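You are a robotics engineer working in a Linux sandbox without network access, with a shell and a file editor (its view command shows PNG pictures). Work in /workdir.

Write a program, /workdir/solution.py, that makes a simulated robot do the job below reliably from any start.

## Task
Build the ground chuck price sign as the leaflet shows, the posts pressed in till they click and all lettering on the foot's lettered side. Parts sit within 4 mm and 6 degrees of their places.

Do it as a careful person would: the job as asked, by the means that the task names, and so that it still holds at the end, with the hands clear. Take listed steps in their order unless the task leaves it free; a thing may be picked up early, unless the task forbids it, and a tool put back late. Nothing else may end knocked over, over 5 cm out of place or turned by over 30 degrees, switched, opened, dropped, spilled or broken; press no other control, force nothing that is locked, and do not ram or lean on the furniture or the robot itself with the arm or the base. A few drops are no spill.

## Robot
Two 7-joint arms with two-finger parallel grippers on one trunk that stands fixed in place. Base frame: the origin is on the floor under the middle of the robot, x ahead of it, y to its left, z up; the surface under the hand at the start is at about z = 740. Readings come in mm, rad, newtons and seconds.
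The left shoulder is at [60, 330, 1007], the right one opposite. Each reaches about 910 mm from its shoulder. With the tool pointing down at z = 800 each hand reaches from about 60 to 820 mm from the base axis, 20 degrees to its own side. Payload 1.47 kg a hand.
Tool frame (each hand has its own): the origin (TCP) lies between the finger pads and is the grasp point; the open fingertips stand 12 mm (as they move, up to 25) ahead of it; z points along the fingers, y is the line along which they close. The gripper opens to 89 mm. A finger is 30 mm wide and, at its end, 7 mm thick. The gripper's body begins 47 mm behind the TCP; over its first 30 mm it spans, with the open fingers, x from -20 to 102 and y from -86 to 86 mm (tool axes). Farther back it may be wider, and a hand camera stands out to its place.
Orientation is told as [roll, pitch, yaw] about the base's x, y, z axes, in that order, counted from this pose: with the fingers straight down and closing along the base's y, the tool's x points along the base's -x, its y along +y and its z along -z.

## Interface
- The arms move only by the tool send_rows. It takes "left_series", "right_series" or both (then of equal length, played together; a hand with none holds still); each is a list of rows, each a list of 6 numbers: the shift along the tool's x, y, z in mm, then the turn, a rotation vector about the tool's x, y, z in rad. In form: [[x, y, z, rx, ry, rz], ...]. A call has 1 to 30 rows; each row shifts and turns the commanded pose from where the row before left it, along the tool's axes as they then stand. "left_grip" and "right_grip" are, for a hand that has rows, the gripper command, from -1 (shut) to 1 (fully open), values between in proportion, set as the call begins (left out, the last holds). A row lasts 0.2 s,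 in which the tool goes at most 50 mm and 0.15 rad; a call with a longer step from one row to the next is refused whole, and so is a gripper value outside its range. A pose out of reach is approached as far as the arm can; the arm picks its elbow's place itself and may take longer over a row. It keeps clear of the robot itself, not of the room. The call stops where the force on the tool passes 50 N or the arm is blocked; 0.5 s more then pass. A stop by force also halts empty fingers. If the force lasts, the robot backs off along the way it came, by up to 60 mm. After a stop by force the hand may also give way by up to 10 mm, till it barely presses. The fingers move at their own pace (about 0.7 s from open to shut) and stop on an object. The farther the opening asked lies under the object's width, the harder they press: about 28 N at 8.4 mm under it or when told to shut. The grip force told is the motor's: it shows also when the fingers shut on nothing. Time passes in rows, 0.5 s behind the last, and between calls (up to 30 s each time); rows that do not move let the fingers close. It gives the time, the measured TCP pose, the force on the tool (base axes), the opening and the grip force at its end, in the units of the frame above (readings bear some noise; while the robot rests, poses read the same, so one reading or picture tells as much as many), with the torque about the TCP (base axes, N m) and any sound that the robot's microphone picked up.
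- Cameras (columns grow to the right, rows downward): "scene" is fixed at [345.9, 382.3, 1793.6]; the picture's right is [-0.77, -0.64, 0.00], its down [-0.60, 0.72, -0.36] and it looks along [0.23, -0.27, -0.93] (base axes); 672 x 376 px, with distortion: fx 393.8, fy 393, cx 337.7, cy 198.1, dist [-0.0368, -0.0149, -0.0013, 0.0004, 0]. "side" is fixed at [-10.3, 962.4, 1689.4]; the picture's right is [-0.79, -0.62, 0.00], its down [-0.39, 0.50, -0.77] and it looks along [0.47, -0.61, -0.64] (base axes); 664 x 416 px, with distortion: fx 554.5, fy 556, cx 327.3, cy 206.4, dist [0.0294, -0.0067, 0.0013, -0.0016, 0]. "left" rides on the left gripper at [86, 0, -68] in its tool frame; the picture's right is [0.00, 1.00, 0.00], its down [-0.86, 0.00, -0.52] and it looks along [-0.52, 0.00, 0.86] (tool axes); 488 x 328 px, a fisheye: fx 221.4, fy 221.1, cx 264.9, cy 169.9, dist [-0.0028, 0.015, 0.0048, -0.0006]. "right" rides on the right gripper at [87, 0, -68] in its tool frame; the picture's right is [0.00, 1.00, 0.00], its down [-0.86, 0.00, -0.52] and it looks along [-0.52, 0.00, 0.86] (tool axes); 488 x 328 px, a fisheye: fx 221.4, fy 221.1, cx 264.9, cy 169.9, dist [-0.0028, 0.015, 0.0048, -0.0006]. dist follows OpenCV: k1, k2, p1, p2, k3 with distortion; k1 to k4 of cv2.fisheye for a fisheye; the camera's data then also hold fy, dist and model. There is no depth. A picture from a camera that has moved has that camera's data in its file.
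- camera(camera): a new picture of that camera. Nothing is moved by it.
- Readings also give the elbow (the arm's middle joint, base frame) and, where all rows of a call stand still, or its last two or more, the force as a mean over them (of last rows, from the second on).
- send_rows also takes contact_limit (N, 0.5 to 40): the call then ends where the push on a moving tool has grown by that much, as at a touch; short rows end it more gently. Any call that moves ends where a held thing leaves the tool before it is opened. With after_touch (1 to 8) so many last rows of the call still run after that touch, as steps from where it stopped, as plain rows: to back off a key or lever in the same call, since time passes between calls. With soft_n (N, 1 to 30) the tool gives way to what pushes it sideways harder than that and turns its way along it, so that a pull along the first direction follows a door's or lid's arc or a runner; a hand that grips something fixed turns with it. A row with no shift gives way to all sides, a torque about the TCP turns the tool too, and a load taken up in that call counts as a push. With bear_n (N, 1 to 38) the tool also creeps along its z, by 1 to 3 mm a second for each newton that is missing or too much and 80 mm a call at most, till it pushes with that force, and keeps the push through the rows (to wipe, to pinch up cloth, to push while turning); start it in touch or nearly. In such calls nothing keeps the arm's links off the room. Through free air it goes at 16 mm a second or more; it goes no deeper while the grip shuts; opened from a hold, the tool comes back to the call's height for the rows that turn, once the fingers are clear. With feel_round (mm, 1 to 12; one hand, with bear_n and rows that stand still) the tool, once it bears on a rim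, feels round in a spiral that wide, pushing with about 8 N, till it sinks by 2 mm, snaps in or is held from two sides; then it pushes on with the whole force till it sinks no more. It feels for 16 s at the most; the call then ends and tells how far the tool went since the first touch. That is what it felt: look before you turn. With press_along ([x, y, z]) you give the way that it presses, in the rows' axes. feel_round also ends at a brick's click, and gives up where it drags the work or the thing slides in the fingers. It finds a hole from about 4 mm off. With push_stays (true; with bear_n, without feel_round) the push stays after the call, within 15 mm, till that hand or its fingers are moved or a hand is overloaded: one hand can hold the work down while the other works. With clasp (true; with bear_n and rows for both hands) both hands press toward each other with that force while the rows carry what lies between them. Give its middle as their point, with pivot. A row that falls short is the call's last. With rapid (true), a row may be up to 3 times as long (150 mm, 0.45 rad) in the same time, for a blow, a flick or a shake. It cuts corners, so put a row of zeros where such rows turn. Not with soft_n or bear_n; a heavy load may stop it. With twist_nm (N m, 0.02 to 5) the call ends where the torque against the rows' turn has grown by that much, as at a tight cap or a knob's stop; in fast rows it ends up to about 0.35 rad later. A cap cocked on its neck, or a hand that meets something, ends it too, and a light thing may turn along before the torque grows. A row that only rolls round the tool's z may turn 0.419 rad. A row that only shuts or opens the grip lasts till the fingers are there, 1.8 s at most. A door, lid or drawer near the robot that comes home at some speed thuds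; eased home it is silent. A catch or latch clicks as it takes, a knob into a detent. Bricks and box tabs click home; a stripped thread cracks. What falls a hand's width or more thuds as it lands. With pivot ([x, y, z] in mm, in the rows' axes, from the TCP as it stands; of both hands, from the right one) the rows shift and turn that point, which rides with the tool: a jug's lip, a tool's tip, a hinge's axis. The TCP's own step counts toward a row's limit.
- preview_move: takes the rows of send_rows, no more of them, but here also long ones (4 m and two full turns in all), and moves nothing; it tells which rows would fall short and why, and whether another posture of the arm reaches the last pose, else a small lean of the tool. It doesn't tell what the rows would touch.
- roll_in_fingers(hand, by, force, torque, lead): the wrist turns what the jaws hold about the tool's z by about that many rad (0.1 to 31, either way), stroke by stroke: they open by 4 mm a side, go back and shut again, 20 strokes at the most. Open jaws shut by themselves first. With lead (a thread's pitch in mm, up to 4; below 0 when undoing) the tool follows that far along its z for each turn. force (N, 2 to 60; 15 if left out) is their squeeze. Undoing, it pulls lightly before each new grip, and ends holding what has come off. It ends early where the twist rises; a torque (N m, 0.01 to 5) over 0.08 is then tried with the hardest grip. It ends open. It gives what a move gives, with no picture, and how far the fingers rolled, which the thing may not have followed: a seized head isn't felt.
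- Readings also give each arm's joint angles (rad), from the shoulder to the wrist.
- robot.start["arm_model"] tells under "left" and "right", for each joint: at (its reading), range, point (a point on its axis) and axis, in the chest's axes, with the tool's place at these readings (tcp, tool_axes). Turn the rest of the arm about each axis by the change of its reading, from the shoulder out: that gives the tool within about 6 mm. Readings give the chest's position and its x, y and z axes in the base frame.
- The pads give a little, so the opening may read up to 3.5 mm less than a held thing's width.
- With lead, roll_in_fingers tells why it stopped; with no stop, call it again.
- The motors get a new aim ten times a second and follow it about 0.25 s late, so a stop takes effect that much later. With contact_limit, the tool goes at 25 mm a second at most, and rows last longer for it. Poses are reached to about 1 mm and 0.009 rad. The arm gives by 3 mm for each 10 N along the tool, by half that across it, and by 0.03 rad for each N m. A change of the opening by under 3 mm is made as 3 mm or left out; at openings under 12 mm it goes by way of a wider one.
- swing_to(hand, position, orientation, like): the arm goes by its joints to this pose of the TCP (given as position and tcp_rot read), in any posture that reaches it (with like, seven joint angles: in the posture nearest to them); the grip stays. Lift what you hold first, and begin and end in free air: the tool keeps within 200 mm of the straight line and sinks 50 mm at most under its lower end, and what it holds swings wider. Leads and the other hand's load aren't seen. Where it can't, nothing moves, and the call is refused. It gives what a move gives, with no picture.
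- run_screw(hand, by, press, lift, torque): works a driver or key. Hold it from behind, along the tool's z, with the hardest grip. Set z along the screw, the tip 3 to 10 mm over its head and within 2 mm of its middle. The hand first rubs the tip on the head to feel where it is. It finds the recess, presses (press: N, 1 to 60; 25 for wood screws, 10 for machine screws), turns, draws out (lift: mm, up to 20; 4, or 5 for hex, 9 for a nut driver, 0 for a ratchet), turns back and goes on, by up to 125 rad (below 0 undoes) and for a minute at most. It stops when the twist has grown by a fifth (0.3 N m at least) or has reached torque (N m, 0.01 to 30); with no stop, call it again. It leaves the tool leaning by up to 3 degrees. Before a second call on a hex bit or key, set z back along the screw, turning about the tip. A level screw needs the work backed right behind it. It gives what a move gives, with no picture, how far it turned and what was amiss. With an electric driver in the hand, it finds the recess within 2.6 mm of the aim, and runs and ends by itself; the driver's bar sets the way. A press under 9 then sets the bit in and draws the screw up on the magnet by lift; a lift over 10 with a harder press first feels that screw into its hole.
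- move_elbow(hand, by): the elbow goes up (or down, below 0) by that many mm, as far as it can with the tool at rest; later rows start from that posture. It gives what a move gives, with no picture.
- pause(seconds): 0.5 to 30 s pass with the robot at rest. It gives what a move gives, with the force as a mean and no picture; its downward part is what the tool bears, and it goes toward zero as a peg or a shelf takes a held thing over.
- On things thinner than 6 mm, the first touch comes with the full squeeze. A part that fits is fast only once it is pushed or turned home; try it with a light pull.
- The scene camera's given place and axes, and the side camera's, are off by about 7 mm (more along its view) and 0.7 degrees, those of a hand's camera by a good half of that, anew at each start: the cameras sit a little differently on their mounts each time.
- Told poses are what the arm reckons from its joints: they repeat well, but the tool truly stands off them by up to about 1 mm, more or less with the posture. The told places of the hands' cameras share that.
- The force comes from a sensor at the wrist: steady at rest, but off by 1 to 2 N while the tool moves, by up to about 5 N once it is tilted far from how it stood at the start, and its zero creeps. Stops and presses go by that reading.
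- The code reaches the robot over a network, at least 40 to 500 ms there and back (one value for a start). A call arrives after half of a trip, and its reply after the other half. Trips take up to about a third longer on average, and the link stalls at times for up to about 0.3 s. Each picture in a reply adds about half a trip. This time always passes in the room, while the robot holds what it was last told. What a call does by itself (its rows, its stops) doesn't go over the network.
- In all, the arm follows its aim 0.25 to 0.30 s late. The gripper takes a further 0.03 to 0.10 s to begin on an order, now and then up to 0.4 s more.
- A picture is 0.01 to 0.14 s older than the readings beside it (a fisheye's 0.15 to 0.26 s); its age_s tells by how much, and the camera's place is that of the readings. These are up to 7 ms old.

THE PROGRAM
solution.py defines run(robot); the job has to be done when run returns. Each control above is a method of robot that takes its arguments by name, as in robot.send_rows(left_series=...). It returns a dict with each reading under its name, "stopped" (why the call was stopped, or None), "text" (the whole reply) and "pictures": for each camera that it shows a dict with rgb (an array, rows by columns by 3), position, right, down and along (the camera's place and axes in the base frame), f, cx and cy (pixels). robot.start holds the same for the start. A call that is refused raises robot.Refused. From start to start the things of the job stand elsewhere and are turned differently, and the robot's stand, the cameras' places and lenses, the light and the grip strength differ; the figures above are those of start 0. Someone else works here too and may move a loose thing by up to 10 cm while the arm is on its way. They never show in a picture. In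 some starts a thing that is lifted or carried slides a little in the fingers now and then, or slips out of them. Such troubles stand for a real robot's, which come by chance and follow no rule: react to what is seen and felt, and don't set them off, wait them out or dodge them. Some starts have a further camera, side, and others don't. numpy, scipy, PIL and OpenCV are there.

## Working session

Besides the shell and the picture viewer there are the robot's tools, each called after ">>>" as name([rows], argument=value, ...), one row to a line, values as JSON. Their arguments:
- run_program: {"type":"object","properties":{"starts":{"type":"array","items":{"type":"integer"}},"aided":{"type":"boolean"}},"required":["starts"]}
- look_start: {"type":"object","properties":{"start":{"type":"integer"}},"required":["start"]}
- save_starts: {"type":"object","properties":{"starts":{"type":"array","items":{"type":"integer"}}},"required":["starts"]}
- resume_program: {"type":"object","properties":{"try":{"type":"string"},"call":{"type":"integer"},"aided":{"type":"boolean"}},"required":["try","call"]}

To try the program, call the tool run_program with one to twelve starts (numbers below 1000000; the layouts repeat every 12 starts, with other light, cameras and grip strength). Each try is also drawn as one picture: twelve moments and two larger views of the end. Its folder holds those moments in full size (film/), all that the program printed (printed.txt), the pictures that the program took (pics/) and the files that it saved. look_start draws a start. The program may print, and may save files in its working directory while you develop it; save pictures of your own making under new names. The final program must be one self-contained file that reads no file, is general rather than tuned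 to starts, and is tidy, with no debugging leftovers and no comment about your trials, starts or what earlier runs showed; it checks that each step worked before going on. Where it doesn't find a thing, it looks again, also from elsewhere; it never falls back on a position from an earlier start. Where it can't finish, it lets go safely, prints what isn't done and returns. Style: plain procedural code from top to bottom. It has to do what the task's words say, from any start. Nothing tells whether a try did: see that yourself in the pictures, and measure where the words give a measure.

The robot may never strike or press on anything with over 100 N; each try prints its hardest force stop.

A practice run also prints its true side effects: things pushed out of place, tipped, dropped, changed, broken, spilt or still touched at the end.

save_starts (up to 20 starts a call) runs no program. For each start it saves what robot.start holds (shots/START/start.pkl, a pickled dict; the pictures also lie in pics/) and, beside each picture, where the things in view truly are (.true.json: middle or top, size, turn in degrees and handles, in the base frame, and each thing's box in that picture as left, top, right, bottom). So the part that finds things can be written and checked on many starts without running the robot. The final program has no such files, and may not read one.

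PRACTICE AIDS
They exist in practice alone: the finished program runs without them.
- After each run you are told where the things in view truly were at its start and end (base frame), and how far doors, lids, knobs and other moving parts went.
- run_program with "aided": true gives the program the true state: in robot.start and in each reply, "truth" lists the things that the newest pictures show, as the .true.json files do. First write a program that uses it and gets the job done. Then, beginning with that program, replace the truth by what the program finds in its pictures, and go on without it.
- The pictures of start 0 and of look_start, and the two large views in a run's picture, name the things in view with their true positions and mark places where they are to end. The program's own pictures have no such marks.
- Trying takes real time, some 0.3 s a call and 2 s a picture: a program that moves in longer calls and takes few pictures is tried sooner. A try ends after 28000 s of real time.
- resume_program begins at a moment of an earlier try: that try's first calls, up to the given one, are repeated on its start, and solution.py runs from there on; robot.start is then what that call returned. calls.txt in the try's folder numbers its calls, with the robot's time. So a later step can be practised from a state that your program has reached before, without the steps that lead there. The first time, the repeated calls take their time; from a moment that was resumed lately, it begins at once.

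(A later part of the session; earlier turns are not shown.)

```bash
cd /workdir && cat lg; ./lg 021_start61 | head -220 | cut -c1-190
```

```text
#!/bin/bash
# compact log: lg run [from] [to]
f=$(ls -d /workdir/runs/$1*|head -1)/log.txt
grep -v -E '^ *(> (take_stock|settle|plan_pick|plan_handover|measure_|search|get_clear|sits_right|watch)|< (search|get_clear))' $f | sed -n "${2:-1},${3:-9999}p" | sed -E 's/  +/ /g; s/\[ /[/g; s/ \]/]/g' | cut -c1-${W:-170}
> first_look
 # 1 swing r [387.9 -404.1 1085.4] F [-0.2 0.2 -0.1] gap 88.8 dq0.00 
 # 2 swing r [299.9 -560.5 1039.4] F [0.1 0. 0.1] gap 88.8 dq0.05 
 # 3 send_ l [450.4 667.6 997.5] F [-0.1 0.1 -0.1] gap 88.8 n1 
 # 4 swing l [536.2 499.7 1001.6] F [0.4 0.1 -0.2] gap 88.8 dq0.04 
 # 5 swing l [554.5 315.9 1003.8] F [0.1 0. 0.1] gap 88.8 dq0.09 
 # 6 swing l [506.8 141.4 1007.3] F [0.2 0. -0.1] gap 88.8 dq0.06 
 # 7 swing l [399.5 -0.4 1010.2] F [0.2 0.2 0.] gap 88.8 dq0.27 
 @ view 0 left call 9
 # 10 swing l [400.3 259.7 1009.8] F [0.2 -0.1 0.1] gap 88.8 dq0.00 
 @ view 1 left call 12
 # 13 swing l [420.1 315.5 1010.8] F [0. 0. 0.1] gap 88.8 dq0.03 
 # 14 swing l [430.6 374.3 1011.8] F [0.3 0. 0.] gap 88.8 dq0.02 
 # 15 swing l [431. 436.9 1011.2] F [0.1 0.1 0.1] gap 88.8 dq0.05 
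 # 16 swing l [420.5 499.6 1010.2] F [0.2 -0.1 -0.1] gap 88.8 dq0.05 
 @ view 2 left call 18
 # 19 swing l [619.3 491.2 1010.6] F [0.2 0. 0.] gap 88.8 dq0.03 
 @ view 3 left call 21
 # 22 swing l [627. 434.5 1006.4] F [0.1 0.2 0.1] gap 88.8 dq0.03 
 # 23 swing l [630.1 376. 1004.2] F [0.3 0.2 -0.3] gap 88.8 dq0.00 
 # 24 swing l [628.5 317.9 1005.8] F [0.3 0.1 0.1] gap 88.8 dq0.04 
 # 25 swing l [620.3 259.9 1010.] F [0.1 0.3 0.] gap 88.8 dq0.04 
 @ view 4 left call 27
 # 28 swing l [619.9 48.7 1009.2] F [0.2 -0.6 0.4] gap 88.8 dq0.03 
 @ view 5 left call 30
 # 31 swing l [680.2 70.2 1009.8] F [0.2 -0.1 0.5] gap 88.8 dq0.02 
 @ view 6 left call 33
 # 34 swing l [699.5 330.1 1009.4] F [0.1 -0.2 0.1] gap 88.8 dq0.01 
 @ view 7 left call 36
 # 37 swing l [300.8 559.7 1039.9] F [0.3 0.1 0.3] gap 88.8 dq0.05 
 # 38 send_ r [299.9 -560. 1040.1] F [0.1 0. -0.2] gap 88.8 n1 
 # 39 swing r [463.1 -327.8 1035.8] F [-0.1 0. -0.5] gap 88.8 dq0.01 
 # 40 swing r [399.5 0.2 1010.3] F [0.2 -0.3 0.] gap 88.8 dq0.16 
 @ view 8 right call 42
 # 43 swing r [400.4 -259.5 1009.9] F [0. 0.1 0.] gap 88.8 dq0.00 
 @ view 9 right call 45
 # 46 swing r [420.4 -314.2 1011.2] F [0.3 0.3 -0.1] gap 88.8 dq0.03 
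 # 47 swing r [430.1 -374.5 1011.6] F [0.3 0.3 0.] gap 88.8 dq0.01 
 # 48 swing r [430.1 -436.6 1011.4] F [0.3 0. -0.1] gap 88.8 dq0.04 
 # 49 swing r [420.2 -499.4 1009.8] F [0. 0.1 -0.1] gap 88.8 dq0.04 
 @ view 10 right call 51
 # 52 swing r [619.5 -490.5 1010.] F [-0.2 0. -0.1] gap 88.8 dq0.03 
 @ view 11 right call 54
 # 55 swing r [627.7 -433.3 1005.4] F [0.2 -0.2 -0.1] gap 88.8 dq0.02 
 # 56 swing r [631.1 -375.2 1004.4] F [0.1 -0.1 0.] gap 88.8 dq0.02 
 # 57 swing r [627.8 -317.4 1006.1] F [0.1 -0.1 -0.1] gap 88.8 dq0.01 
 # 58 swing r [619.5 -260.3 1009.6] F [-0.1 -0.3 0.2] gap 88.8 dq0.02 
 @ view 12 right call 60
 # 61 swing r [620.6 -50.9 1009.7] F [0.1 0.1 -0.1] gap 88.8 dq0.02 
 @ view 13 right call 63
 # 64 swing r [680. -69.9 1009.7] F [-0.1 -0.2 0.] gap 88.8 dq0.02 
 @ view 14 right call 66
 # 67 swing r [691.6 -130.6 996.5] F [-0.1 -0.5 0.] gap 88.8 dq0.02 
 # 68 swing r [699.6 -195.2 992.7] F [0.2 -0.3 -0.1] gap 88.8 dq0.05 
 # 69 swing r [702.4 -261.6 998.] F [0. -0.3 -0.1] gap 88.8 dq0.02 
 # 70 swing r [699.9 -329.8 1009.5] F [0. -0.3 0.1] gap 88.8 dq0.04 
 @ view 15 right call 72
 # 73 swing r [299.4 -559.6 1039.7] F [0.5 -0.2 0.2] gap 88.8 dq0.01 
 < take_stock {} cpu15.6
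 stock foot:0.79 leaflet:0.64 panel:0.70 panel holder:0.65 spare panel:0.84 panel holder:0.87 flag:0.56 flag holder:0.80 tile:0.84 tile:0.72 tile:0.77 tile:0.72 tile:0.85
< first_look None cpu19.2
> examine <foot [607.4 -0.8 758.] q0.79>
 # 74 swing r [541.3 -380.7 985.7] F [0.5 -0.2 0.1] gap 88.8 dq0.03 
 # 75 swing r [575.7 -9.4 896.5] F [0.3 -0.1 -0.2] gap 88.8 dq0.01 
 @ view 16 right call 77
 # 78 swing r [575.4 9.6 888.5] F [0.1 -0.4 0.1] gap 88.8 dq0.01 
 # 79 swing r [576.4 20.5 882.1] F [0.4 -0.4 0.1] gap 88.8 dq0.03 
 # 80 swing r [580.5 25.6 881.1] F [0.4 -0.5 -0.1] gap 88.8 dq0.03 
 # 81 swing r [588.4 26.2 887.8] F [0. -0.2 0.4] gap 88.8 dq0.04 
 @ view 17 right call 83
 < settle 0.71 <foot [608.4 -0.2 758.] q0.71> cpu0.6
 ink foot [None, None] None
 # 84 swing r [579.5 14.4 854.1] F [0.2 -0.2 0.] gap 88.8 dq0.03 
 @ view 18 right call 86
 ink foot ['0.562 d0.95 s1.00', None] foot
< examine None <foot foot [608.4 -0.2 758.] q0.71> cpu1.3
 truth sign foot est-true [0.44 -0.22 -0.] yaw -90.0 tilt 0 est yaw -89.9 tilt 0.0
# 87 swing r [549. -405.6 979.8] F [0.2 -0.4 0.3] gap 88.8 dq0.09 
# 88 swing r [299.3 -560.2 1040.1] F [0.5 -0.4 0.] gap 88.8 dq0.05 
> examine <post [738.16 -235.3 828.41] q0.52>
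 # 89 swing r [714. -351.6 961.4] F [0.5 -0.7 0.] gap 88.8 dq0.03 
 @ view 19 right call 91
 # 92 swing r [721.7 -235.8 1024.7] F [0.2 -0.3 0.4] gap 88.8 dq0.02 
 @ view 20 right call 94
 < settle 0.58 <post [737.51 -235.38 828.41] q0.58> cpu0.1
< examine None <post [737.51 -235.38 828.41] q0.58> cpu0.5
 truth grooved post est-true [-0.49 -0.38 0.41] yaw -90.0 tilt 0 est yaw 89.9 tilt 0.1
< plan_pick {cost=0.33 hand=right width=18.00 spare=14.00} <post [737.51 -235.38 828.41] q0.58> cpu1.0
> pick_up <post [737.51 -235.38 828.41] q0.58> {cost=0.33 hand=right width=18.00 spare=14.00}
 # 95 send_ r [721.7 -235.4 1024.3] F [0.4 -0.2 0.1] gap 31.9 n1 
 # 96 swing r [737.1 -236.1 964.1] F [0.4 -0.3 0.3] gap 31.9 dq0.01 
 @ view 21 right call 98
 # 99 send_ r [737.6 -235. 964.1] F [0.2 -0.4 0.] gap 31.9 n1 
 # 100 send_ r [737.4 -235.6 894.7] F [0.5 -0.6 0.5] gap 31.9 n14 contact_limit=6 
 # 101 send_ r [737.3 -235.6 894.6] F [0.4 -0.4 0.2] gap 17.9 n1 
 # 102 send_ r [738.1 -235.6 964.1] F [0.3 -0.3 -1.1] gap 17.9 n14 contact_limit=20 
< pick_up None <post [738.51 -233.95 897.91] q0.58> cpu0.0
> put_in right {cost=0.10 spare=14.00}
 INJECT drop post [707.1, -240.1, 1018.8]
 # 106 swing r [707.1 -240.1 1018.8] F [0.4 -0.2 0.1] gap 0.0 dq0.02 the held thing left the tool
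< put_in SETBACK the post slipped out of the right hand
> check_seat
 @ view 22 left call 108
 @ view 23 right call 109
 < measure_sign 0.65 cpu0.0
 seat? post False q0.00 [0. 0. -0. -0. 0. 0.]
 # 110 send_ l [300. 560.4 1039.9] F [0.2 0.2 0.2] gap 88.8 n1 
 # 111 swing r [546. -480.4 1078.5] F [0.6 -0.5 0.2] gap 0.0 dq0.02 
 # 112 swing r [299.9 -559.7 1039.8] F [0.6 -0.2 0.2] gap 0.0 dq0.04 
 # 113 send_ r [299.9 -559.7 1039.9] F [0.6 -0.2 0.3] gap 88.8 n1 
 # 114 swing l [447.3 335.2 881.3] F [0.3 0.7 0.1] gap 88.8 dq0.02 
 # 115 swing l [544.7 87.2 938.1] F [0.4 -0.4 0.3] gap 88.8 dq0.07 
 @ view 24 left call 117
 # 118 swing l [530.1 78.5 935.9] F [0. 0.5 0.2] gap 88.8 dq0.09 
 @ view 25 left call 120
 < measure_sign 0.70 cpu0.0
 truth sign foot est-true [0.92 -0.4 -0.] yaw -90.0 tilt 0 est yaw -90.1 tilt 0.0
 seat? post False q0.20 [-0.26 3.23 -0.05 1.64 0.17 0.45]
< check_seat SETBACK the post is not in its seat
 # 121 send_ l [530.1 77.5 935.9] F [0. 0.4 -0.1] gap 88.8 n1 
 # 122 swing l [399.9 -0.6 1010.6] F [0.4 0.4 0.3] gap 88.8 dq0.20 
 @ view 26 left call 124
 # 125 swing l [400.3 260.8 1010.] F [0.5 0.4 0.3] gap 88.8 dq0.00 
 @ view 27 left call 127
 # 128 swing l [419. 316.2 1011.6] F [0.4 0.2 0.2] gap 88.8 dq0.03 
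 # 129 swing l [429.2 375.4 1012.2] F [0.3 0.4 0.1] gap 88.8 dq0.03 
 # 130 swing l [429.6 438. 1011.2] F [0.3 0.3 0.1] gap 88.8 dq0.06 
 # 131 swing l [419.7 500.3 1010.] F [0.3 0.3 0.2] gap 88.8 dq0.06 
 @ view 28 left call 133
 # 134 swing l [619.3 490.4 1009.7] F [0.3 0.4 0.1] gap 88.8 dq0.04 
 @ view 29 left call 136
 # 137 swing l [627.8 433.8 1005.8] F [0.2 0.5 0.1] gap 88.8 dq0.04 
 # 138 swing l [630.9 376.3 1004.3] F [0.3 0.4 0.1] gap 88.8 dq0.01 
 # 139 swing l [628.2 318.1 1006.2] F [0.3 0.4 0.1] gap 88.8 dq0.04 
 # 140 swing l [619.6 259.4 1010.5] F [0.3 0.6 0.1] gap 88.8 dq0.03 
 @ view 30 left call 142
 # 143 swing l [620.6 50.7 1009.7] F [0.3 0.5 0.1] gap 88.8 dq0.02 
 @ view 31 left call 145
 # 146 swing l [679.9 69.6 1009.3] F [0.2 0.5 0.2] gap 88.8 dq0.02 
 @ view 32 left call 148
 # 149 swing l [700.1 329.5 1009.5] F [0.1 0.5 0.] gap 88.8 dq0.02 
 @ view 33 left call 151
 # 152 swing l [300.8 559.5 1039.9] F [0.4 0.5 0.4] gap 88.8 dq0.05 
 # 153 send_ r [300.1 -560.1 1039.9] F [0.5 -0.1 -0.1] gap 88.8 n1 
 # 154 swing r [462.9 -328.5 1035.8] F [0.5 -0.4 -0.2] gap 88.8 dq0.01 
 # 155 swing r [400.6 -1.1 1010.3] F [0.4 -0.4 -0.2] gap 88.8 dq0.33 
 @ view 34 right call 157
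 # 158 swing r [400.2 -259.3 1010.3] F [0.5 -0.2 -0.1] gap 88.8 dq0.01 
 @ view 35 right call 160
 # 161 swing r [420.7 -314. 1011.8] F [0.6 -0.1 -0.2] gap 88.8 dq0.03 
 # 162 swing r [430.6 -374.8 1011.4] F [0.4 0. -0.2] gap 88.8 dq0.03 
 # 163 swing r [430.2 -436.8 1011.8] F [0.3 -0.4 -0.3] gap 88.8 dq0.06 
 # 164 swing r [419.8 -499.9 1010.2] F [0.4 0.1 0.1] gap 88.8 dq0.06 
 @ view 36 right call 166
 # 167 swing r [619.9 -490. 1009.8] F [0.1 -0.2 -0.4] gap 88.8 dq0.04 
 @ view 37 right call 169
 # 170 swing r [628.4 -433. 1006.2] F [0.1 -0.3 -0.2] gap 88.8 dq0.04 
 # 171 swing r [631.3 -375.1 1004.7] F [0.3 -0.4 -0.1] gap 88.8 dq0.00 
 # 172 swing r [628.3 -317.4 1006.] F [0.3 -0.4 -0.1] gap 88.8 dq0.01 
 # 173 swing r [619.9 -259.6 1010.3] F [0.3 -0.2 -0.3] gap 88.8 dq0.04 
 @ view 38 right call 175
 # 176 swing r [620.9 -51.1 1010.5] F [0.1 -0.4 -0.3] gap 88.8 dq0.03 
 @ view 39 right call 178
 # 179 swing r [680.4 -70.2 1010.4] F [0.2 -0.5 -0.1] gap 88.8 dq0.02 
 @ view 40 right call 181
 # 182 swing r [692.8 -132. 997.5] F [0.3 -0.2 0.] gap 88.8 dq0.02 
 # 183 swing r [699.9 -196.7 994.] F [0.3 -0.5 0.1] gap 88.8 dq0.05 
 # 184 swing r [702.6 -262.7 998.] F [0.3 -0.2 -0.1] gap 88.8 dq0.01 
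 # 185 swing r [700.4 -330.4 1010.5] F [0.2 -0.5 0.] gap 88.8 dq0.03 
 @ view 41 right call 187
 # 188 swing r [299.6 -560.1 1040.2] F [0.4 -0.3 -0.2] gap 88.8 dq0.01 
 < take_stock {} cpu10.3
 stock foot:0.70 leaflet:0.64 panel:0.70 panel holder:0.65 spare panel:0.84 panel holder:0.87 flag:0.56 flag holder:0.80 tile:0.84 tile:0.72 tile:0.77 tile:0.72 tile:0.85
> examine <post [609.68 -257.09 769.83] q0.72>
 # 189 swing r [645. -295.5 896.1] F [0. -0.3 -0.1] gap 88.8 dq0.01 
 @ view 42 right call 191
 # 192 swing r [602.1 -317.5 946.3] F [0.2 -0.2 -0.5] gap 88.8 dq0.00 
 # 193 swing r [586.1 -306.6 899.] F [0.2 -0.2 -0.1] gap 88.8 dq0.04 
 # 194 swing r [582.1 -220.9 887.9] F [0. -0.4 0.3] gap 88.8 dq0.03 
 @ view 43 right call 196
 < settle 0.69 <post [609.89 -256.31 769.81] q0.69> cpu0.9
< examine None <post [609.89 -256.31 769.81] q0.69> cpu1.5
 truth grooved post est-true [0.89 -0.31 0.81] yaw -71.0 tilt 90 est yaw 109.1 tilt 89.7
< plan_pick {cost=4.08 hand=right width=24.00 spare=14.00} <post [609.89 -256.31 769.81] q0.69> cpu0.9
> pick_up <post [609.89 -256.31 769.81] q0.69> {cost=4.08 hand=right width=24.00 spare=14.00}
 # 197 send_ r [582.3 -221.1 888.] F [0. -0.3 0.2] gap 38.1 n1 
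 # 198 swing r [584.8 -265.3 864.9] F [0. -0.2 -0.2] gap 38.1 dq0.03 
 @ view 44 right call 200
 # 201 send_ r [585. -264.4 864.7] F [0. -0.4 0.] gap 38.1 n1 
 # 202 send_ r [585.4 -264.7 796.6] F [0. -0.4 -0.2] gap 38.1 n14 contact_limit=6 
 # 203 send_ r [584.6 -264.5 795.4] F [0. -0.4 -0.2] gap 24.1 n1 
 # 204 send_ r [584.4 -265.1 865.3] F [0. -0.5 -1.4] gap 24.1 n14 contact_limit=20 
< pick_up None <post [609.81 -256.55 839.76] q0.69> cpu0.1
> put_in right {cost=0.52 spare=14.00}
 # 205 swing r [577.9 -35. 896.4] F [-0.1 -0.4 -1.8] gap 24.1 dq0.03 
 # 206 swing r [582.4 115.1 992.9] F [-0.4 -0.9 -1.9] gap 24.1 dq0.02 
 # 207 swing r [582.7 114.4 923.9] F [-0.4 -0.7 -1.4] gap 24.1 dq0.02 
 # 208 swing l [413. 515. 1021.6] F [0.1 0.6 0.2] gap 88.8 dq0.02 
 # 209 swing l [517.1 440.7 984.3] F [0. 0.6 0.1] gap 88.8 dq0.05 
 # 210 swing l [599.3 340.1 931.3] F [0.4 0.6 0.3] gap 88.8 dq0.02 
 # 211 swing l [645.5 223.1 864.7] F [0.6 0.4 -0.4] gap 88.8 dq0.02 
 < watch True cpu0.1
 @ view 45 left call 213
 @ view 46 right call 214
 < measure_sign 0.63 cpu0.0
 truth sign foot est-true [0.09 -1.11 0.] yaw -90.0 tilt 0 est yaw -90.1 tilt 0.0
 < measure_held 0.72 cpu0.1
 truth grooved post est-true [0.36 -1.18 -0.14] yaw 90.0 tilt 0 est yaw -90.0 tilt 0.2
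 # 215 send_ r [582.9 114.8 924.2] F [-0.2 -0.5 -1.4] gap 24.1 n1 
 # 216 send_ r [582.1 114.7 891.6] F [-0.1 -0.3 -1.4] gap 24.1 n7 contact_limit=8 
 @ view 47 left call 218
 @ view 48 right call 219
 < measure_sign 0.70 cpu0.0
 truth sign foot est-true [0.04 -1.52 0.] yaw -90.0 tilt 0 est yaw -90.0 tilt 0.0
 < measure_held 0.77 cpu0.1
 truth grooved post est-true [0.42 -1.35 -0.51] yaw 90.0 tilt 0 est yaw -90.1 tilt 0.2
 # 220 send_ r [583.2 114.4 888.9] F [0.1 -0.4 -1.4] gap 24.1 n1 contact_limit=8 
 # 221 send_ r [582.7 115.3 862.] F [0.4 -0.5 -0.3] gap 24.1 n7 contact_limit=8 stopped in row 7 (right hand): the force on the tool changed by as much as was asked; the 
 # 222 send_ r [582.3 114.5 861.] F [-0.2 -0.5 -0.2] gap 38.4 n1 
 # 223 send_ r [583.1 114.5 922.] F [-0.1 -0.4 -0.2] gap 38.4 n3 
```

View /workdir/runs/021_start61/film.png

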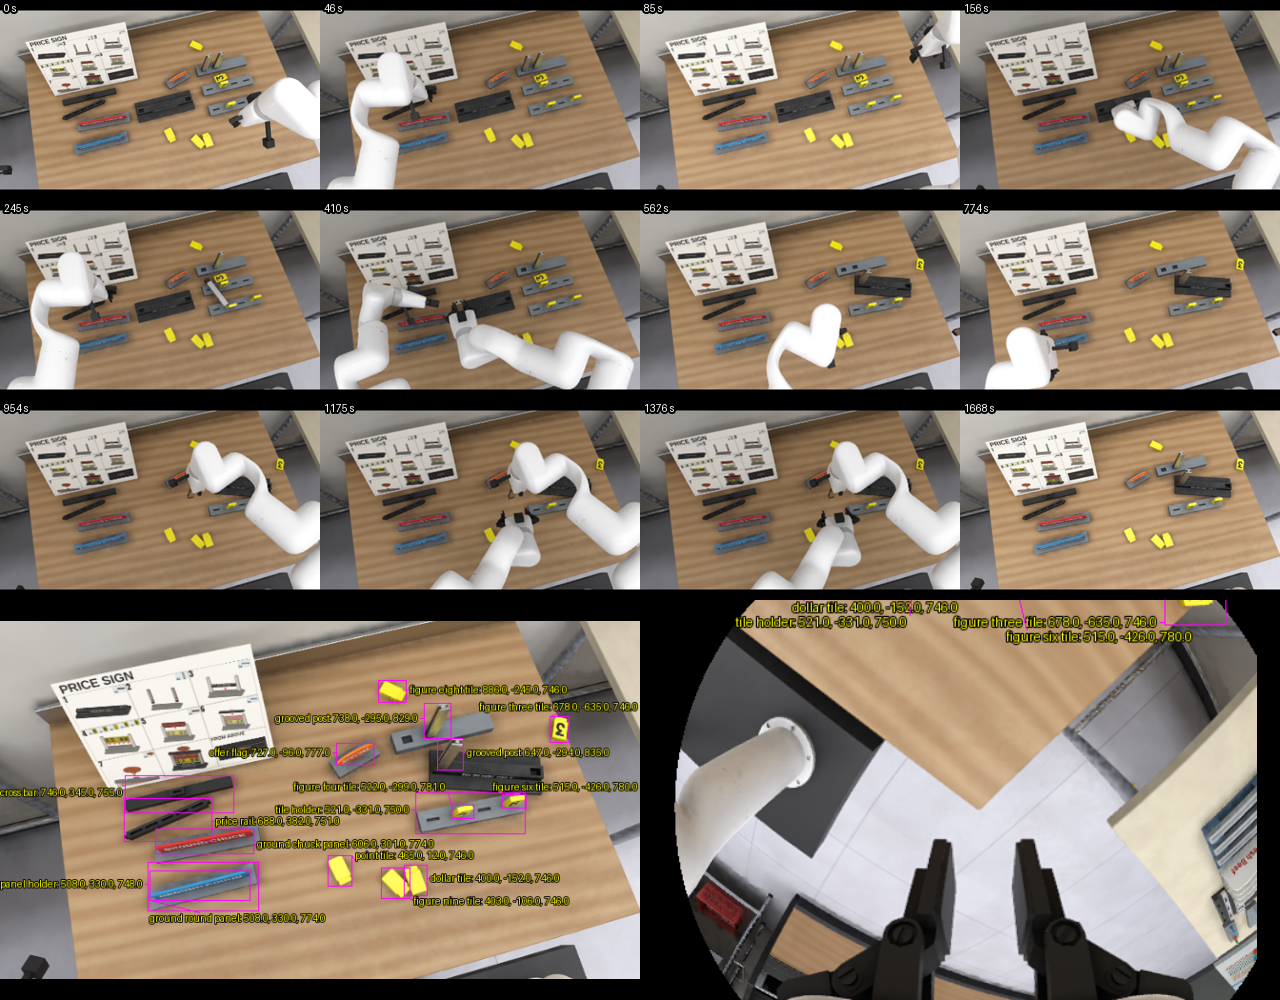

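```bash
cd /workdir && ./lg 021_start61 220 300 | cut -c1-200
```

```text
 # 223 send_ r [583.1 114.5 922.] F [-0.1 -0.4 -0.2] gap 38.4 n3 
< put_in None cpu0.5
> check_seat
 @ view 49 left call 225
 @ view 50 right call 226
 < measure_sign 0.61 cpu0.0
 truth sign foot est-true [-0.02 -1.78 0.] yaw -90.0 tilt 0 est yaw -90.0 tilt 0.0
 seat? post True q0.80 [-0.84 0.27 -1.14 0.05 -0.1 -0.03]
< check_seat None cpu0.1
> press_home <post [608.08 113.22 834.5] q0.69>
 # 227 send_ l [645.4 223.2 865.] F [0.3 0.6 0.1] gap 0.0 n1 
 # 228 swing l [751.2 69.5 1005.7] F [0.3 1. 0.1] gap 0.0 dq0.02 
 # 229 swing l [608.2 113.2 979.3] F [0.4 0.6 0.1] gap 0.0 dq0.01 
 # 230 send_ l [608.2 113.1 979.] F [0.4 0.7 0.1] gap 0.0 n1 
 # 231 send_ l [607.4 113.1 940.4] F [0.4 0.7 0.5] gap 0.0 n10 contact_limit=4 stopped in row 10 (left hand): the force on the tool changed by as much as was asked; the c
 # 232 send_ l [611.2 111.9 940.2] F [-0.1 0.7 19.3] gap 0.0 n10 bear_n=20 
 # 233 send_ l [608.1 112.9 939.1] F [-11.4 5.7 29.1] gap 0.0 n10 bear_n=29 heard: snap
 # 234 send_ l [607.3 113.2 957.8] F [0.4 0.8 0.] gap 0.0 n2 
 # 235 send_ l [608.6 113.2 978.7] F [0.2 0.6 -0.3] gap 0.0 n1 
< press_home None <post [608.08 113.22 834.5] q0.69> cpu0.4
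# 236 swing l [515.9 420.3 1039.4] F [0.1 0.5 0.] gap 0.0 dq0.09 
# 237 swing l [301.3 559.9 1040.5] F [0.1 0.6 -0.1] gap 0.0 dq0.01 
# 238 swing r [612.8 -259.6 991.8] F [0.2 -1. 0.5] gap 38.4 dq0.01 
# 239 swing r [395.7 -503.5 1013.1] F [0.6 -0.2 0.2] gap 38.4 dq0.09 heard: thud, thud, thud, thud
# 240 swing r [299.9 -559.9 1040.1] F [0.5 -0.3 -0.6] gap 38.4 dq0.00 
> examine <post [737.42 -295.17 828.42] q0.62>
 # 241 swing r [536.9 -506.4 1063.3] F [0.3 -0.2 -0.4] gap 38.4 dq0.06 
 # 242 swing r [730.5 -329.5 1017.3] F [0.5 -0.4 -0.6] gap 38.4 dq0.03 
 @ view 51 right call 244
 # 245 swing r [721.3 -311.7 1005.1] F [0.1 -0.2 -0.5] gap 38.4 dq0.01 
 # 246 swing r [717.5 -297.9 1001.5] F [0.5 -0.3 -0.5] gap 38.4 dq0.01 
 # 247 swing r [717.2 -282.3 1006.9] F [0.5 -0.3 -0.1] gap 38.4 dq0.02 
 # 248 swing r [721.1 -262.4 1019.4] F [0.3 -0.5 -0.2] gap 38.4 dq0.02 
 @ view 52 right call 250
 < settle 0.49 <post [737.5 -295.57 828.42] q0.49> cpu0.1
< examine None <post [737.5 -295.57 828.42] q0.49> cpu0.5
 truth grooved post est-true [-0.5 -0.57 0.42] yaw -90.0 tilt 0 est yaw 89.8 tilt 0.1
< plan_pick {cost=0.15 hand=right width=18.00 spare=14.00} <post [737.5 -295.57 828.42] q0.49> cpu1.3
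> pick_up <post [737.5 -295.57 828.42] q0.49> {cost=0.15 hand=right width=18.00 spare=14.00}
 # 251 send_ r [721.1 -262.7 1019.5] F [0.5 -0.5 -0.4] gap 32.5 n1 
 # 252 swing r [737.1 -295.6 962.] F [0.3 0.1 -0.7] gap 32.5 dq0.03 
 @ view 53 right call 254
 # 255 send_ r [738.1 -294.5 961.9] F [0.3 -0.2 -0.4] gap 32.5 n1 
 # 256 send_ r [737.9 -294.9 891.7] F [0.6 -0.1 -0.4] gap 32.5 n14 contact_limit=6 
 # 257 send_ r [737.9 -294.9 892.] F [0.5 -0.4 -0.2] gap 17.9 n1 
 # 258 send_ r [738.1 -293.9 961.8] F [0.2 -0.3 -1.6] gap 17.9 n14 contact_limit=20 
< pick_up None <post [738.46 -292.44 898.23] q0.49> cpu0.1
> put_in right {cost=0.12 spare=14.00}
 # 259 swing r [607.6 -117.6 959.8] F [0.3 -0.2 -1.7] gap 17.9 dq0.01 
 # 260 swing l [530.5 271.3 989.6] F [0.2 0.7 -0.1] gap 0.0 dq0.03 
 # 261 swing l [312.2 -157.3 967.2] F [0.1 1. -0.2] gap 0.0 dq0.12 
 # 262 swing l [560.3 -55.8 841.1] F [0.2 0.6 0.] gap 0.0 dq0.02 
 < watch True cpu0.7
 @ view 54 left call 264
 @ view 55 right call 265
 < measure_sign 0.03 cpu0.0
 truth sign foot est-true [-3.11 401.31 0.] yaw -108.0 tilt 0 est yaw -90.1 tilt 0.0
< put_in SETBACK the sign is not where it was
 # 266 swing r [516. -420.2 1029.7] F [0.8 -0.3 -1.5] gap 17.9 dq0.10 
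 # 267 swing r [300.1 -558.6 1039.9] F [0.9 -0.6 -1.6] gap 17.9 dq0.03 
 # 268 send_ l [560.8 -55.5 841.2] F [0.1 0.7 -0.1] gap 88.8 n1 
 # 269 swing l [530.8 -75.6 886.3] F [0.4 0.6 -0.1] gap 88.8 dq0.01 
 # 270 swing l [400.7 -0. 1009.2] F [0.2 0.7 0.2] gap 88.8 dq0.05 
 @ view 56 left call 272
 # 273 swing l [400.7 258.4 1009.9] F [0.4 0.8 0.1] gap 88.8 dq0.02 
 @ view 57 left call 275
 # 276 swing l [420.4 314.8 1011.5] F [0.5 0.6 0.1] gap 88.8 dq0.02 
 # 277 swing l [430.4 374.4 1011.6] F [0.5 0.6 0.] gap 88.8 dq0.03 
 # 278 swing l [430.4 436.7 1011.2] F [0.2 0.1 -0.5] gap 88.8 dq0.05 
 # 279 swing l [419.5 500.1 1010.] F [0.4 0.8 -0.2] gap 88.8 dq0.05 
 @ view 58 left call 281
 # 282 swing l [619.6 490.2 1009.9] F [0.4 0.9 -0.1] gap 88.8 dq0.06 
 @ view 59 left call 284
 # 285 swing l [627.7 434. 1006.5] F [0.4 0.7 -0.2] gap 88.8 dq0.05 
 # 286 swing l [630.5 376. 1005.3] F [0.5 0.5 -0.4] gap 88.8 dq0.03 
 # 287 swing l [628.5 317.4 1006.7] F [0.4 0.6 -0.2] gap 88.8 dq0.03 
 # 288 swing l [620.1 260.1 1010.1] F [0.4 0.9 -0.7] gap 88.8 dq0.04 
 @ view 60 left call 290
 # 291 swing l [620.4 50.8 1009.5] F [0.4 0.7 -0.1] gap 88.8 dq0.03 
 @ view 61 left call 293
 # 294 swing l [680.2 70.5 1009.8] F [0.4 0.8 -0.3] gap 88.8 dq0.02 
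```

```bash
cd /workdir && cat src/e_arms.py
```

```text
# ---------------------------------------------------------------- the arms' reach

def arm_model(start, hand):
    """An arm's joints in the base frame, with the ranges that leave it some freedom."""
    model, chest = start['arm_model'][hand], axes_pose(start['chest position'], *start['chest axes'])
    low, high = np.array(model['range']).T + [[0.12], [-0.12]]
    low[[3, 5]], high[[3, 5]] = (0.4, -1.2), (2.5, 2.4)
    return Record(at=np.array(model['at']), low=low, high=high, points=put(chest, np.array(model['point'])),
                  axes=unit(np.array(model['axis']) @ chest[:3, :3].T),
                  tool=chest @ axes_pose(model['tcp'], *model['tool_axes']))


def forward(hand, q):
    """Tool poses, joint places and joint axes for postures q."""
    arm = S.arm[hand]
    R, shift = np.eye(3)[None], np.zeros((len(q), 3))
    points, axes = np.zeros((2, len(q), 7, 3))
    for k, (point, axis) in enumerate(zip(arm.points, arm.axes)):
        points[:, k], axes[:, k] = R @ point + shift, R @ axis
        K, angle = np.cross(np.eye(3), axis), (q[:, k] - arm.at[k])[:, None, None]
        R = R @ (np.eye(3) + np.sin(angle) * K + (1 - np.cos(angle)) * (K @ K))
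        shift = points[:, k] - R @ point
    T = pose(shift)
    T[:, :3, :3] = R
    return T @ arm.tool, points, axes


def first_postures(hand, tools, swivel=0.0):
    """Postures from which to seek these tool poses: the arm toward them, the last joint turned to suit."""
    arm = S.arm[hand]
    way = tools[:, :3, 3] - 200 * tools[:, :3, 2] - arm.points[1]
    q = np.tile([0, -0.1, swivel, 1.6, 0, 1.2, 0], (len(tools), 1))
    q[:, 0] = np.arctan2(way[:, 1], way[:, 0]) * arm.axes[0, 2] - swivel
    T, _, axes = forward(hand, q)
    q[:, 6] = np.arctan2((np.cross(T[:, :3, 0], tools[:, :3, 0]) * axes[:, 6]).sum(1), (T[:, :3, 0] * tools[:, :3, 0]).sum(1))
    return q


def inverse(hand, tools, q=None, swivel=0.0):
    """Postures that reach the tool poses, sought from q if given, and which of them do."""
    arm, anew = S.arm[hand], q is None
    q = first_postures(hand, tools, swivel) if anew else q.copy()
    rounds = 36 if anew else 12
    for k in range(rounds):
        T, points, axes = forward(hand, q)
        turn = Rotation.from_matrix(tools[:, :3, :3] @ T[:, :3, :3].swapaxes(1, 2)).as_rotvec()
        error = np.c_[tools[:, :3, 3] - T[:, :3, 3], 250 * turn]
        J = np.concatenate([np.cross(axes, T[:, None, :3, 3] - points), 250 * axes], -1)
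        ease = 0.5 * (np.clip(q, arm.low + 0.15, arm.high - 0.15) - q) * (anew and k < rounds - 8)
        ease[:, 2] += 0.25 * (swivel - q[:, 2]) * (anew and k < rounds // 2)
        J[((q <= arm.low) | (q >= arm.high)) & (np.sign(q) * (J @ error[..., None])[..., 0] > 0) & (k > rounds // 2)] = 0
        rest = error[..., None] - J.swapaxes(1, 2) @ ease[..., None]
        step = ease + (J @ np.linalg.solve(J.swapaxes(1, 2) @ J + 100 * np.eye(6), rest))[..., 0]
        q += step / np.maximum(1, abs(step).max(1, keepdims=True) / 0.4)
        if anew and k < rounds // 2:
            q[:, 6] = (q[:, 6] + np.pi) % (2 * np.pi) - np.pi
            q[:, :6] = q[:, :6].clip(arm.low[:6], arm.high[:6])
        else:
            q = q.clip(arm.low, arm.high)
    return q, norm(error, axis=1) < 1.0


def within_reach(hand, tools):
    """A quick test that rules out tool poses that are plainly too far."""
    way = tools[:, :3, 3] - 247 * tools[:, :3, 2] - S.arm[hand].points[1]
    along = (way * tools[:, :3, 2]).sum(1)
    return np.hypot(along, norm(way - along[:, None] * tools[:, :3, 2], axis=1) - 76) < 646


def strain(hand, q):
    """How awkward postures are."""
    arm = S.arm[hand]
    near_limit = np.clip(1 - np.minimum(q - arm.low, arm.high - q) / 0.3, 0, 1)
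    return 0.7 * (near_limit ** 2).sum(1) + 0.15 * q[:, 2] ** 2 + 0.08 * q[:, 4] ** 2


def link_boxes(hand, q):
    """The arm from the shoulder to the flange, as rounded rods."""
    T, points, _ = forward(hand, q)
    behind = points[:, 6] - 100 * T[:, :3, 2]
    return np.stack([rods(points[:, 1], points[:, 3], 68), rods(points[:, 3], points[:, 5], 64),
                     rods(points[:, 5], behind, 52), rods(behind, points[:, 6] - 40 * T[:, :3, 2], 45)], 1)


def tool_now(hand):
    T = pose(S.now[hand + '_position'])
    T[:3, :3] = Rotation.from_euler('xyz', S.now[hand + '_tcp_rot']).as_matrix()
    return T @ POINTING_DOWN


def posture_now(hand):
    return np.array(S.now[hand + '_joint angles'])


def gap_now(hand):
    return S.now[hand + '_finger_gap']


def load_boxes(hand):
    """The hand and what it holds, in the tool frame."""
    held = S.held[hand]
    boxes = hand_boxes(gap_now(hand))
    return np.concatenate([boxes, placed(inv(held.grip), held.item.shape.boxes)]) if held else boxes


def arm_boxes(hand, loaded=True):
    on_tool = load_boxes(hand) if loaded else hand_boxes(gap_now(hand))
    return np.concatenate([link_boxes(hand, posture_now(hand)[None])[0], placed(tool_now(hand), on_tool)])


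def obstacles(*leaving_out):
    """The room and all things that no hand holds."""
    away = [*leaving_out] + [held.item for held in S.held.values() if held]
    return np.concatenate([ROOM, boxes_of([t for t in S.things if all(t is not a for a in away)]) if S.things else UNSEEN])


def postures(hand, tools, ways_out, on_tool, fixed, margin):
    """For tool poses that are entered and left in a straight line: a cost (infinite where the hand or the arm
    would not reach or not keep clear), and the postures at the inner and the outer end of that line."""
    outer = pose(ways_out) @ tools
    cost, inner_q, outer_q = np.full(len(tools), np.inf), np.zeros((len(tools), 7)), np.zeros((len(tools), 7))
    k = np.flatnonzero(within_reach(hand, tools) & within_reach(hand, outer))
    room = np.full(len(tools), 12.0)
    for share in np.linspace(0, 1, 1 + int(np.ceil(norm(ways_out, axis=-1).max(initial=0) / 22))):
        between = tools[k] + share * (outer[k] - tools[k])
        room[k] = np.minimum(room[k], clearance(placed(between, on_tool), fixed, 12 + margin) - margin)
        k = k[room[k] > 0]
    for swivel in (0, -0.8, 0.8):
        if not len(k):
            break
        q, reached = inverse(hand, tools[k], swivel=swivel)
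        q_out, reached_out = inverse(hand, outer[k], q)
        good = reached & reached_out & (abs(q - q_out).max(1) < 1)
        for end in (q, q_out):
            good[good] = clearance(link_boxes(hand, end[good])[:, 1:], fixed) > 12
        cost[k[good]] = (np.maximum(strain(hand, q), strain(hand, q_out)) + 0.8 * (1 - room[k] / 12) ** 2)[good]
        inner_q[k], outer_q[k], k = q, q_out, k[~good]
    return Record(cost=cost, inner=inner_q, outer=outer_q)


# ---------------------------------------------------------------- moving

def act(control, **arguments):
    """Works one of the robot's controls, takes in its readings, and notices when a held part has gone."""
    S.now = getattr(S.robot, control)(**arguments)
    S.clicks += sum('heard' in line and ('snap' in line or 'click' in line) for line in S.now['text'].split('\n'))
    for hand, held in S.held.items():
        if held:
            held.item.T = tool_now(hand) @ inv(held.grip)
            if gap_now(hand) < max(1.3, held.width - 6) or hand + '_series' in arguments and 'left the tool' in (S.now['stopped'] or ''):
                S.held[hand] = None
                forget(held.item)
                raise Setback(f'the {held.item.kind} slipped out of the {hand} hand')
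    return S.now['stopped']


def straight(hand, goal, speed=40.0, **options):
    """Moves the tool in a straight line; returns why it stopped short, or None."""
    start = tool_now(hand)
    step = step_between(start, goal)
    count = int(max(1, np.ceil(norm(step[:3]) / speed), np.ceil(norm(step[3:]) / 0.12)))
    shares = np.linspace(0, 1, count + 1)[:, None]
    way = pose(shares * step[:3], shares * step[3:])
    rows = [step_between(a, b).tolist() for a, b in zip(way, way[1:])]
    for first in range(0, count, 30):
        stopped = act('send_rows', **{hand + '_series': rows[first:first + 30]}, **options)
        if stopped:
            return stopped
    return None


def shift(hand, by, speed=40.0, **options):
    return straight(hand, pose(by) @ tool_now(hand), speed, **options)


def set_gap(hand, gap):
    act('send_rows', **{hand + '_series': [[0.0] * 6], hand + '_grip': float(np.clip(2 * gap / OPEN - 1, -1, 1))})


def arm_room(hand, q, fixed):
    """How clear an arm and its load keep in these postures; a load also has to stay over the table."""
    on_tool = placed(forward(hand, q)[0], load_boxes(hand))
    room = np.minimum(clearance(link_boxes(hand, q)[:, 1:], fixed, 45), clearance(on_tool, fixed, 45))
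    return np.minimum(room, on_tool[:, -1, 0, 3] - NEAREST_LOAD) if S.held[hand] else room


def is_free(hand, a, b, fixed):
    """Whether the swing from posture a to b keeps clear; it may be close to things at its two ends."""
    q = np.linspace(a, b, 2 + int(abs(b - a).max() / 0.06))
    room, gone = arm_room(hand, q, fixed), abs(q - a).max(1)
    needed = np.minimum(room[0] + 25 * gone, max(room[-1], 3) + 25 * gone[::-1]) - 3
    return (room >= np.minimum(needed, 30)).all()


def postures_near(hand, q):
    """Postures with the tool drawn up, back, or toward the shoulder from where it is in posture q."""
    tool = forward(hand, q[None])[0][0]
    inward = unit((S.arm[hand].points[1] - tool[:3, 3]) * [1, 1, 0])
    ways = [Z, Z + 0.6 * inward, inward, -tool[:3, 2], inward - tool[:3, 2], np.sign(S.arm[hand].points[1, 1]) * Y]
    tools = pose(np.concatenate([length * unit(np.array(ways)) for length in (70, 150, 240)])) @ tool
    near, reached = inverse(hand, tools, np.tile(q, (len(tools), 1)))
    return near[reached]


def find_path(hand, goal, fixed):
    """Postures that lead from the present one to the goal, clear of everything, or None."""
    start, arm = posture_now(hand), S.arm[hand]
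    if is_free(hand, start, goal, fixed):
        return [start, goal]
    if arm_room(hand, goal[None], fixed)[0] < 0:
        return None
    high = np.where([1, 0, 0, 0, 0, 0, 1], [start, goal], [0, -0.6, 0, 1.5, 0, 1.5, 0])
    between = np.linspace(start, goal, 50) + np.random.default_rng(0).normal(0, 0.4, (50, 7))
    vias = np.concatenate([postures_near(hand, start), postures_near(hand, goal), high, [S.parked[hand]], between.clip(arm.low, arm.high)])
    nodes = np.concatenate([[start, goal], vias[arm_room(hand, vias, fixed) > 22]])
    lengths = norm((nodes[:, None] - nodes) * [1, 1, 1, 1, 0.5, 0.5, 0.3], axis=-1) ** 1.3 + 0.3
    lengths[0, 1], cleared = np.inf, set()
    for _ in range(120):
        before, route = csgraph.dijkstra(lengths, indices=0, return_predecessors=True)[1], [1]
        while route[0] > 0:
            route.insert(0, before[route[0]])
        if route[0] < 0:
            break
        for a, b in sorted(set(zip(route, route[1:])) - cleared):
            if not is_free(hand, nodes[a], nodes[b], fixed):
                lengths[a, b] = lengths[b, a] = np.inf
                break
            cleared.add((a, b))
        else:
            return list(nodes[route])
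    return None


def swing(hand, a, b):
    """Swings from posture a to posture b, in stretches short enough for the arm to keep to the line between them."""
    tools = forward(hand, np.linspace(a, b, 7))[0]
    places = tools[:, :3, 3]
    bulge = norm(places - np.linspace(places[0], places[-1], 7), axis=1).max()
    if bulge > 90 or places[:, 2].min() < places[[0, -1], 2].min() - 25 or abs(b - a).max() > 1.9:
        return follow(hand, [a, (a + b) / 2, b])
    angles = Rotation.from_matrix((tools[-1] @ POINTING_DOWN)[:3, :3]).as_euler('xyz')
    try:
        stopped = act('swing_to', hand=hand, position=places[-1].tolist(), orientation=angles.tolist(), like=b.tolist())
    except S.robot.Refused:
        stopped = next(filter(None, (straight(hand, tool) for tool in tools[2::2])), None)
    if stopped:
        raise Setback(f'the {hand} arm could not swing: {stopped}')


def follow(hand, path):
    for a, b in zip(path, path[1:]):
        swing(hand, a, b)


def surroundings(hand):
    return np.concatenate([obstacles(), arm_boxes(OTHER[hand])])


def travel(hand, goal, make_way=True):
    """Takes an arm through free air to a posture; the other arm makes way if it has to."""
    other = OTHER[hand]
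    path = find_path(hand, goal, surroundings(hand))
    if path is None and make_way and not is_parked(other):
        follow(other, find_path(other, S.parked[other], surroundings(other)) or [])
        path = find_path(hand, goal, surroundings(hand))
    if path is None:
        raise Setback(f'the {hand} arm has no free way')
    follow(hand, path)


def is_parked(hand):
    return abs(posture_now(hand) - S.parked[hand])[:6].max() < 0.15


def park(hand):
    if not is_parked(hand):
        travel(hand, np.r_[S.parked[hand][:6], posture_now(hand)[6].clip(-2.8, 2.8)])
```

```bash
cd /workdir && cat src/i_job.py
```

```text
# ---------------------------------------------------------------- the job

# The leaflet's steps: a kind of part, and its places along the sign.
STEPS = (('post', SOCKETS), ('rail', [0]), ('tile', SLOTS.values()), ('panel', [0]), ('bar', [0]), ('flag', [0]))


def begin(robot):
    S.robot, S.now, S.clicks, S.unpressed, S.placing = robot, robot.start, 0, None, None
    S.arm = {hand: arm_model(robot.start, hand) for hand in HANDS}
    S.held, S.mount, S.table_colour = dict.fromkeys(HANDS), {}, {}
    S.foot, S.things, S.sign, S.guessed, S.random = None, [], [], [], np.random.default_rng(0)
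    S.views, S.first_views, S.tours, S.missing = [], [], 0, None
    S.grips = {kind: list_grips(kind) for kind in GRIP_BLOCKS}
    S.parked = {hand: inverse(hand, (pose([300, side * 560, 1040], side * np.pi / 2 * Z) @ POINTING_DOWN)[None])[0][0]
                for hand, side in zip(HANDS, (1, -1))}


def busy_hand():
    return next((hand for hand in HANDS if S.held[hand]), None)


def seat_of(part):
    return inv(S.foot.T) @ part.T


def open_places(kind, places):
    return [x for x in places if all(abs(seat_of(part)[0, 3] - x) > 5 for part in S.sign if part.kind == kind)]


def places_for(item, places):
    """Those of a step's open places that a part may go to."""
    if item.kind != 'tile':
        return places[:1]
    return [x for x in places if not item.sign or SLOTS.get(item.sign) == x]


def may_be_spare(item):
    """An unread tile in a holder may not belong to this sign: it is left alone till the table has been searched."""
    return item.kind == 'tile' and not item.sign and stands_raised(item)


def soon_out_of_reach():
    """A part on the table that no hand could get at once the sign stands in the way, or None."""
    sign = placed(S.foot.T, box(270, 40, (0, 200))[None])
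    parts = [t for t in loose('tile') + loose('rail') + loose('bar') if not stands_raised(t) and len(t.tried) < 3]
    return next((t for t in parts if not can_pick(t, t.T, np.concatenate([obstacles(t, *loose('post')), sign]))), None)


def take(item, places):
    """Examines a part, and picks it up if it may go to one of these places."""
    item.tried.append((None, None))
    if len(item.tried) > 7:
        forget(item)
        raise Setback(f'the {item.kind} may not lie as it seems to')
    examine(item)
    if not places_for(item, places) or may_be_spare(item) and S.tours < len(STATIONS):
        return
    if plan := plan_pick(item, places_for(item, places)):
        item.tried[-1] = plan.hand, plan.index
        pick_up(item, plan)
    elif stands_raised(item):
        raise Setback(f'no hand can reach the {item.kind}')
    else:
        drag(item)


def fetch(kind, places):
    """Works toward having a part for one of these places in a hand."""
    for hand in HANDS:
        park(hand)
    candidates = [t for t in loose(kind) if places_for(t, places) and not (may_be_spare(t) and len(t.tried) >= S.tours)]
    if len(S.sign) == 1 and (item := soon_out_of_reach()):
        take(item, list(SLOTS.values()) if item.kind == 'tile' else [0])
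    elif candidates:
        take(min(candidates, key=lambda t: (may_be_spare(t), len(t.tried) // 2, norm(middle_of(t)[:2]))), places)
    else:
        search(kind)


def deliver(hand, kind, places):
    """Works toward seating the part that a hand holds; one whose turn has not come is laid within easy reach."""
    item = S.held[hand].item
    S.placing = None
    if item.kind != kind or S.held[hand].misses > 1:
        lay_down(hand, at_home=False)
    elif item.shape.text and not item.sign:
        show(hand)
    elif not places_for(item, places):
        lay_down(hand, at_home=True)
    elif plan := plan_seating(hand, places_for(item, places)[0]):
        put_in(hand, plan)
    elif plan := plan_handover(hand, places_for(item, places)[0]):
        hand_over(hand, plan)
    else:
        lay_down(hand, at_home=False)


def go_on(kind, places):
    """Makes the next move toward filling these places with parts of this kind."""
    if not S.foot:
        first_look()
    elif S.placing and not busy_hand():
        check_seat(**vars(S.placing))
    elif S.missing:
        search(S.missing)
    elif not S.foot.sided:
        examine(S.foot)
    elif S.unpressed:
        press_home(S.unpressed)
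    elif busy_hand():
        deliver(busy_hand(), kind, places)
    else:
        fetch(kind, places)


def attempt(move, *arguments):
    """Makes a move and tells whether it went through. If not, or if a measurement made no sense, the hands draw back."""
    try:
        move(*arguments)
        return True
    except (Setback, S.robot.Refused, ValueError, IndexError) as setback:
        print(f'Setback: {setback}.')
    for hand in HANDS if move is not get_clear else ():
        attempt(get_clear, hand)
    return False


def do_step(kind, places):
    """Carries out one step of the leaflet; gives up after too many moves without a part going in."""
    moves, built = 0, len(S.sign)
    while open_places(kind, places) or S.unpressed:
        moves, built = (0, len(S.sign)) if len(S.sign) > built else (moves + 1, built)
        if moves > 36:
            return False
        attempt(go_on, kind, open_places(kind, places))
    return True


def check_sign():
    """Looks at the finished sign and tells which parts do not show as they should. The rail shows by its tiles."""
    outline = [[-120, 0, 50], [120, 0, 50], [-120, 0, 175], [120, 0, 175], [-40, 0, 215], [0, 0, 235], [40, 0, 215]]
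    views = views_of_sign(put(S.foot.T, np.array(outline)) + 20 * sign_front(), (250, 330))
    wrong = [part.kind for part in S.sign[1:] if part.kind != 'rail' and not seen_at_seat(part, seat_of(part), views)[1]]
    print(f'Not sure: not seen in its seat: {", ".join(wrong)}.' if wrong else 'The sign is built.')


def run(robot):
    begin(robot)
    for number, (kind, places) in enumerate(STEPS):
        if not do_step(kind, places):
            print('Not done:', ', '.join(kind for kind, _ in STEPS[number:]))
            break
    else:
        attempt(check_sign)
    for _ in range(3):
        if busy_hand():
            attempt(lay_down, busy_hand(), False)
    for hand in HANDS:
        attempt(park, hand)
```

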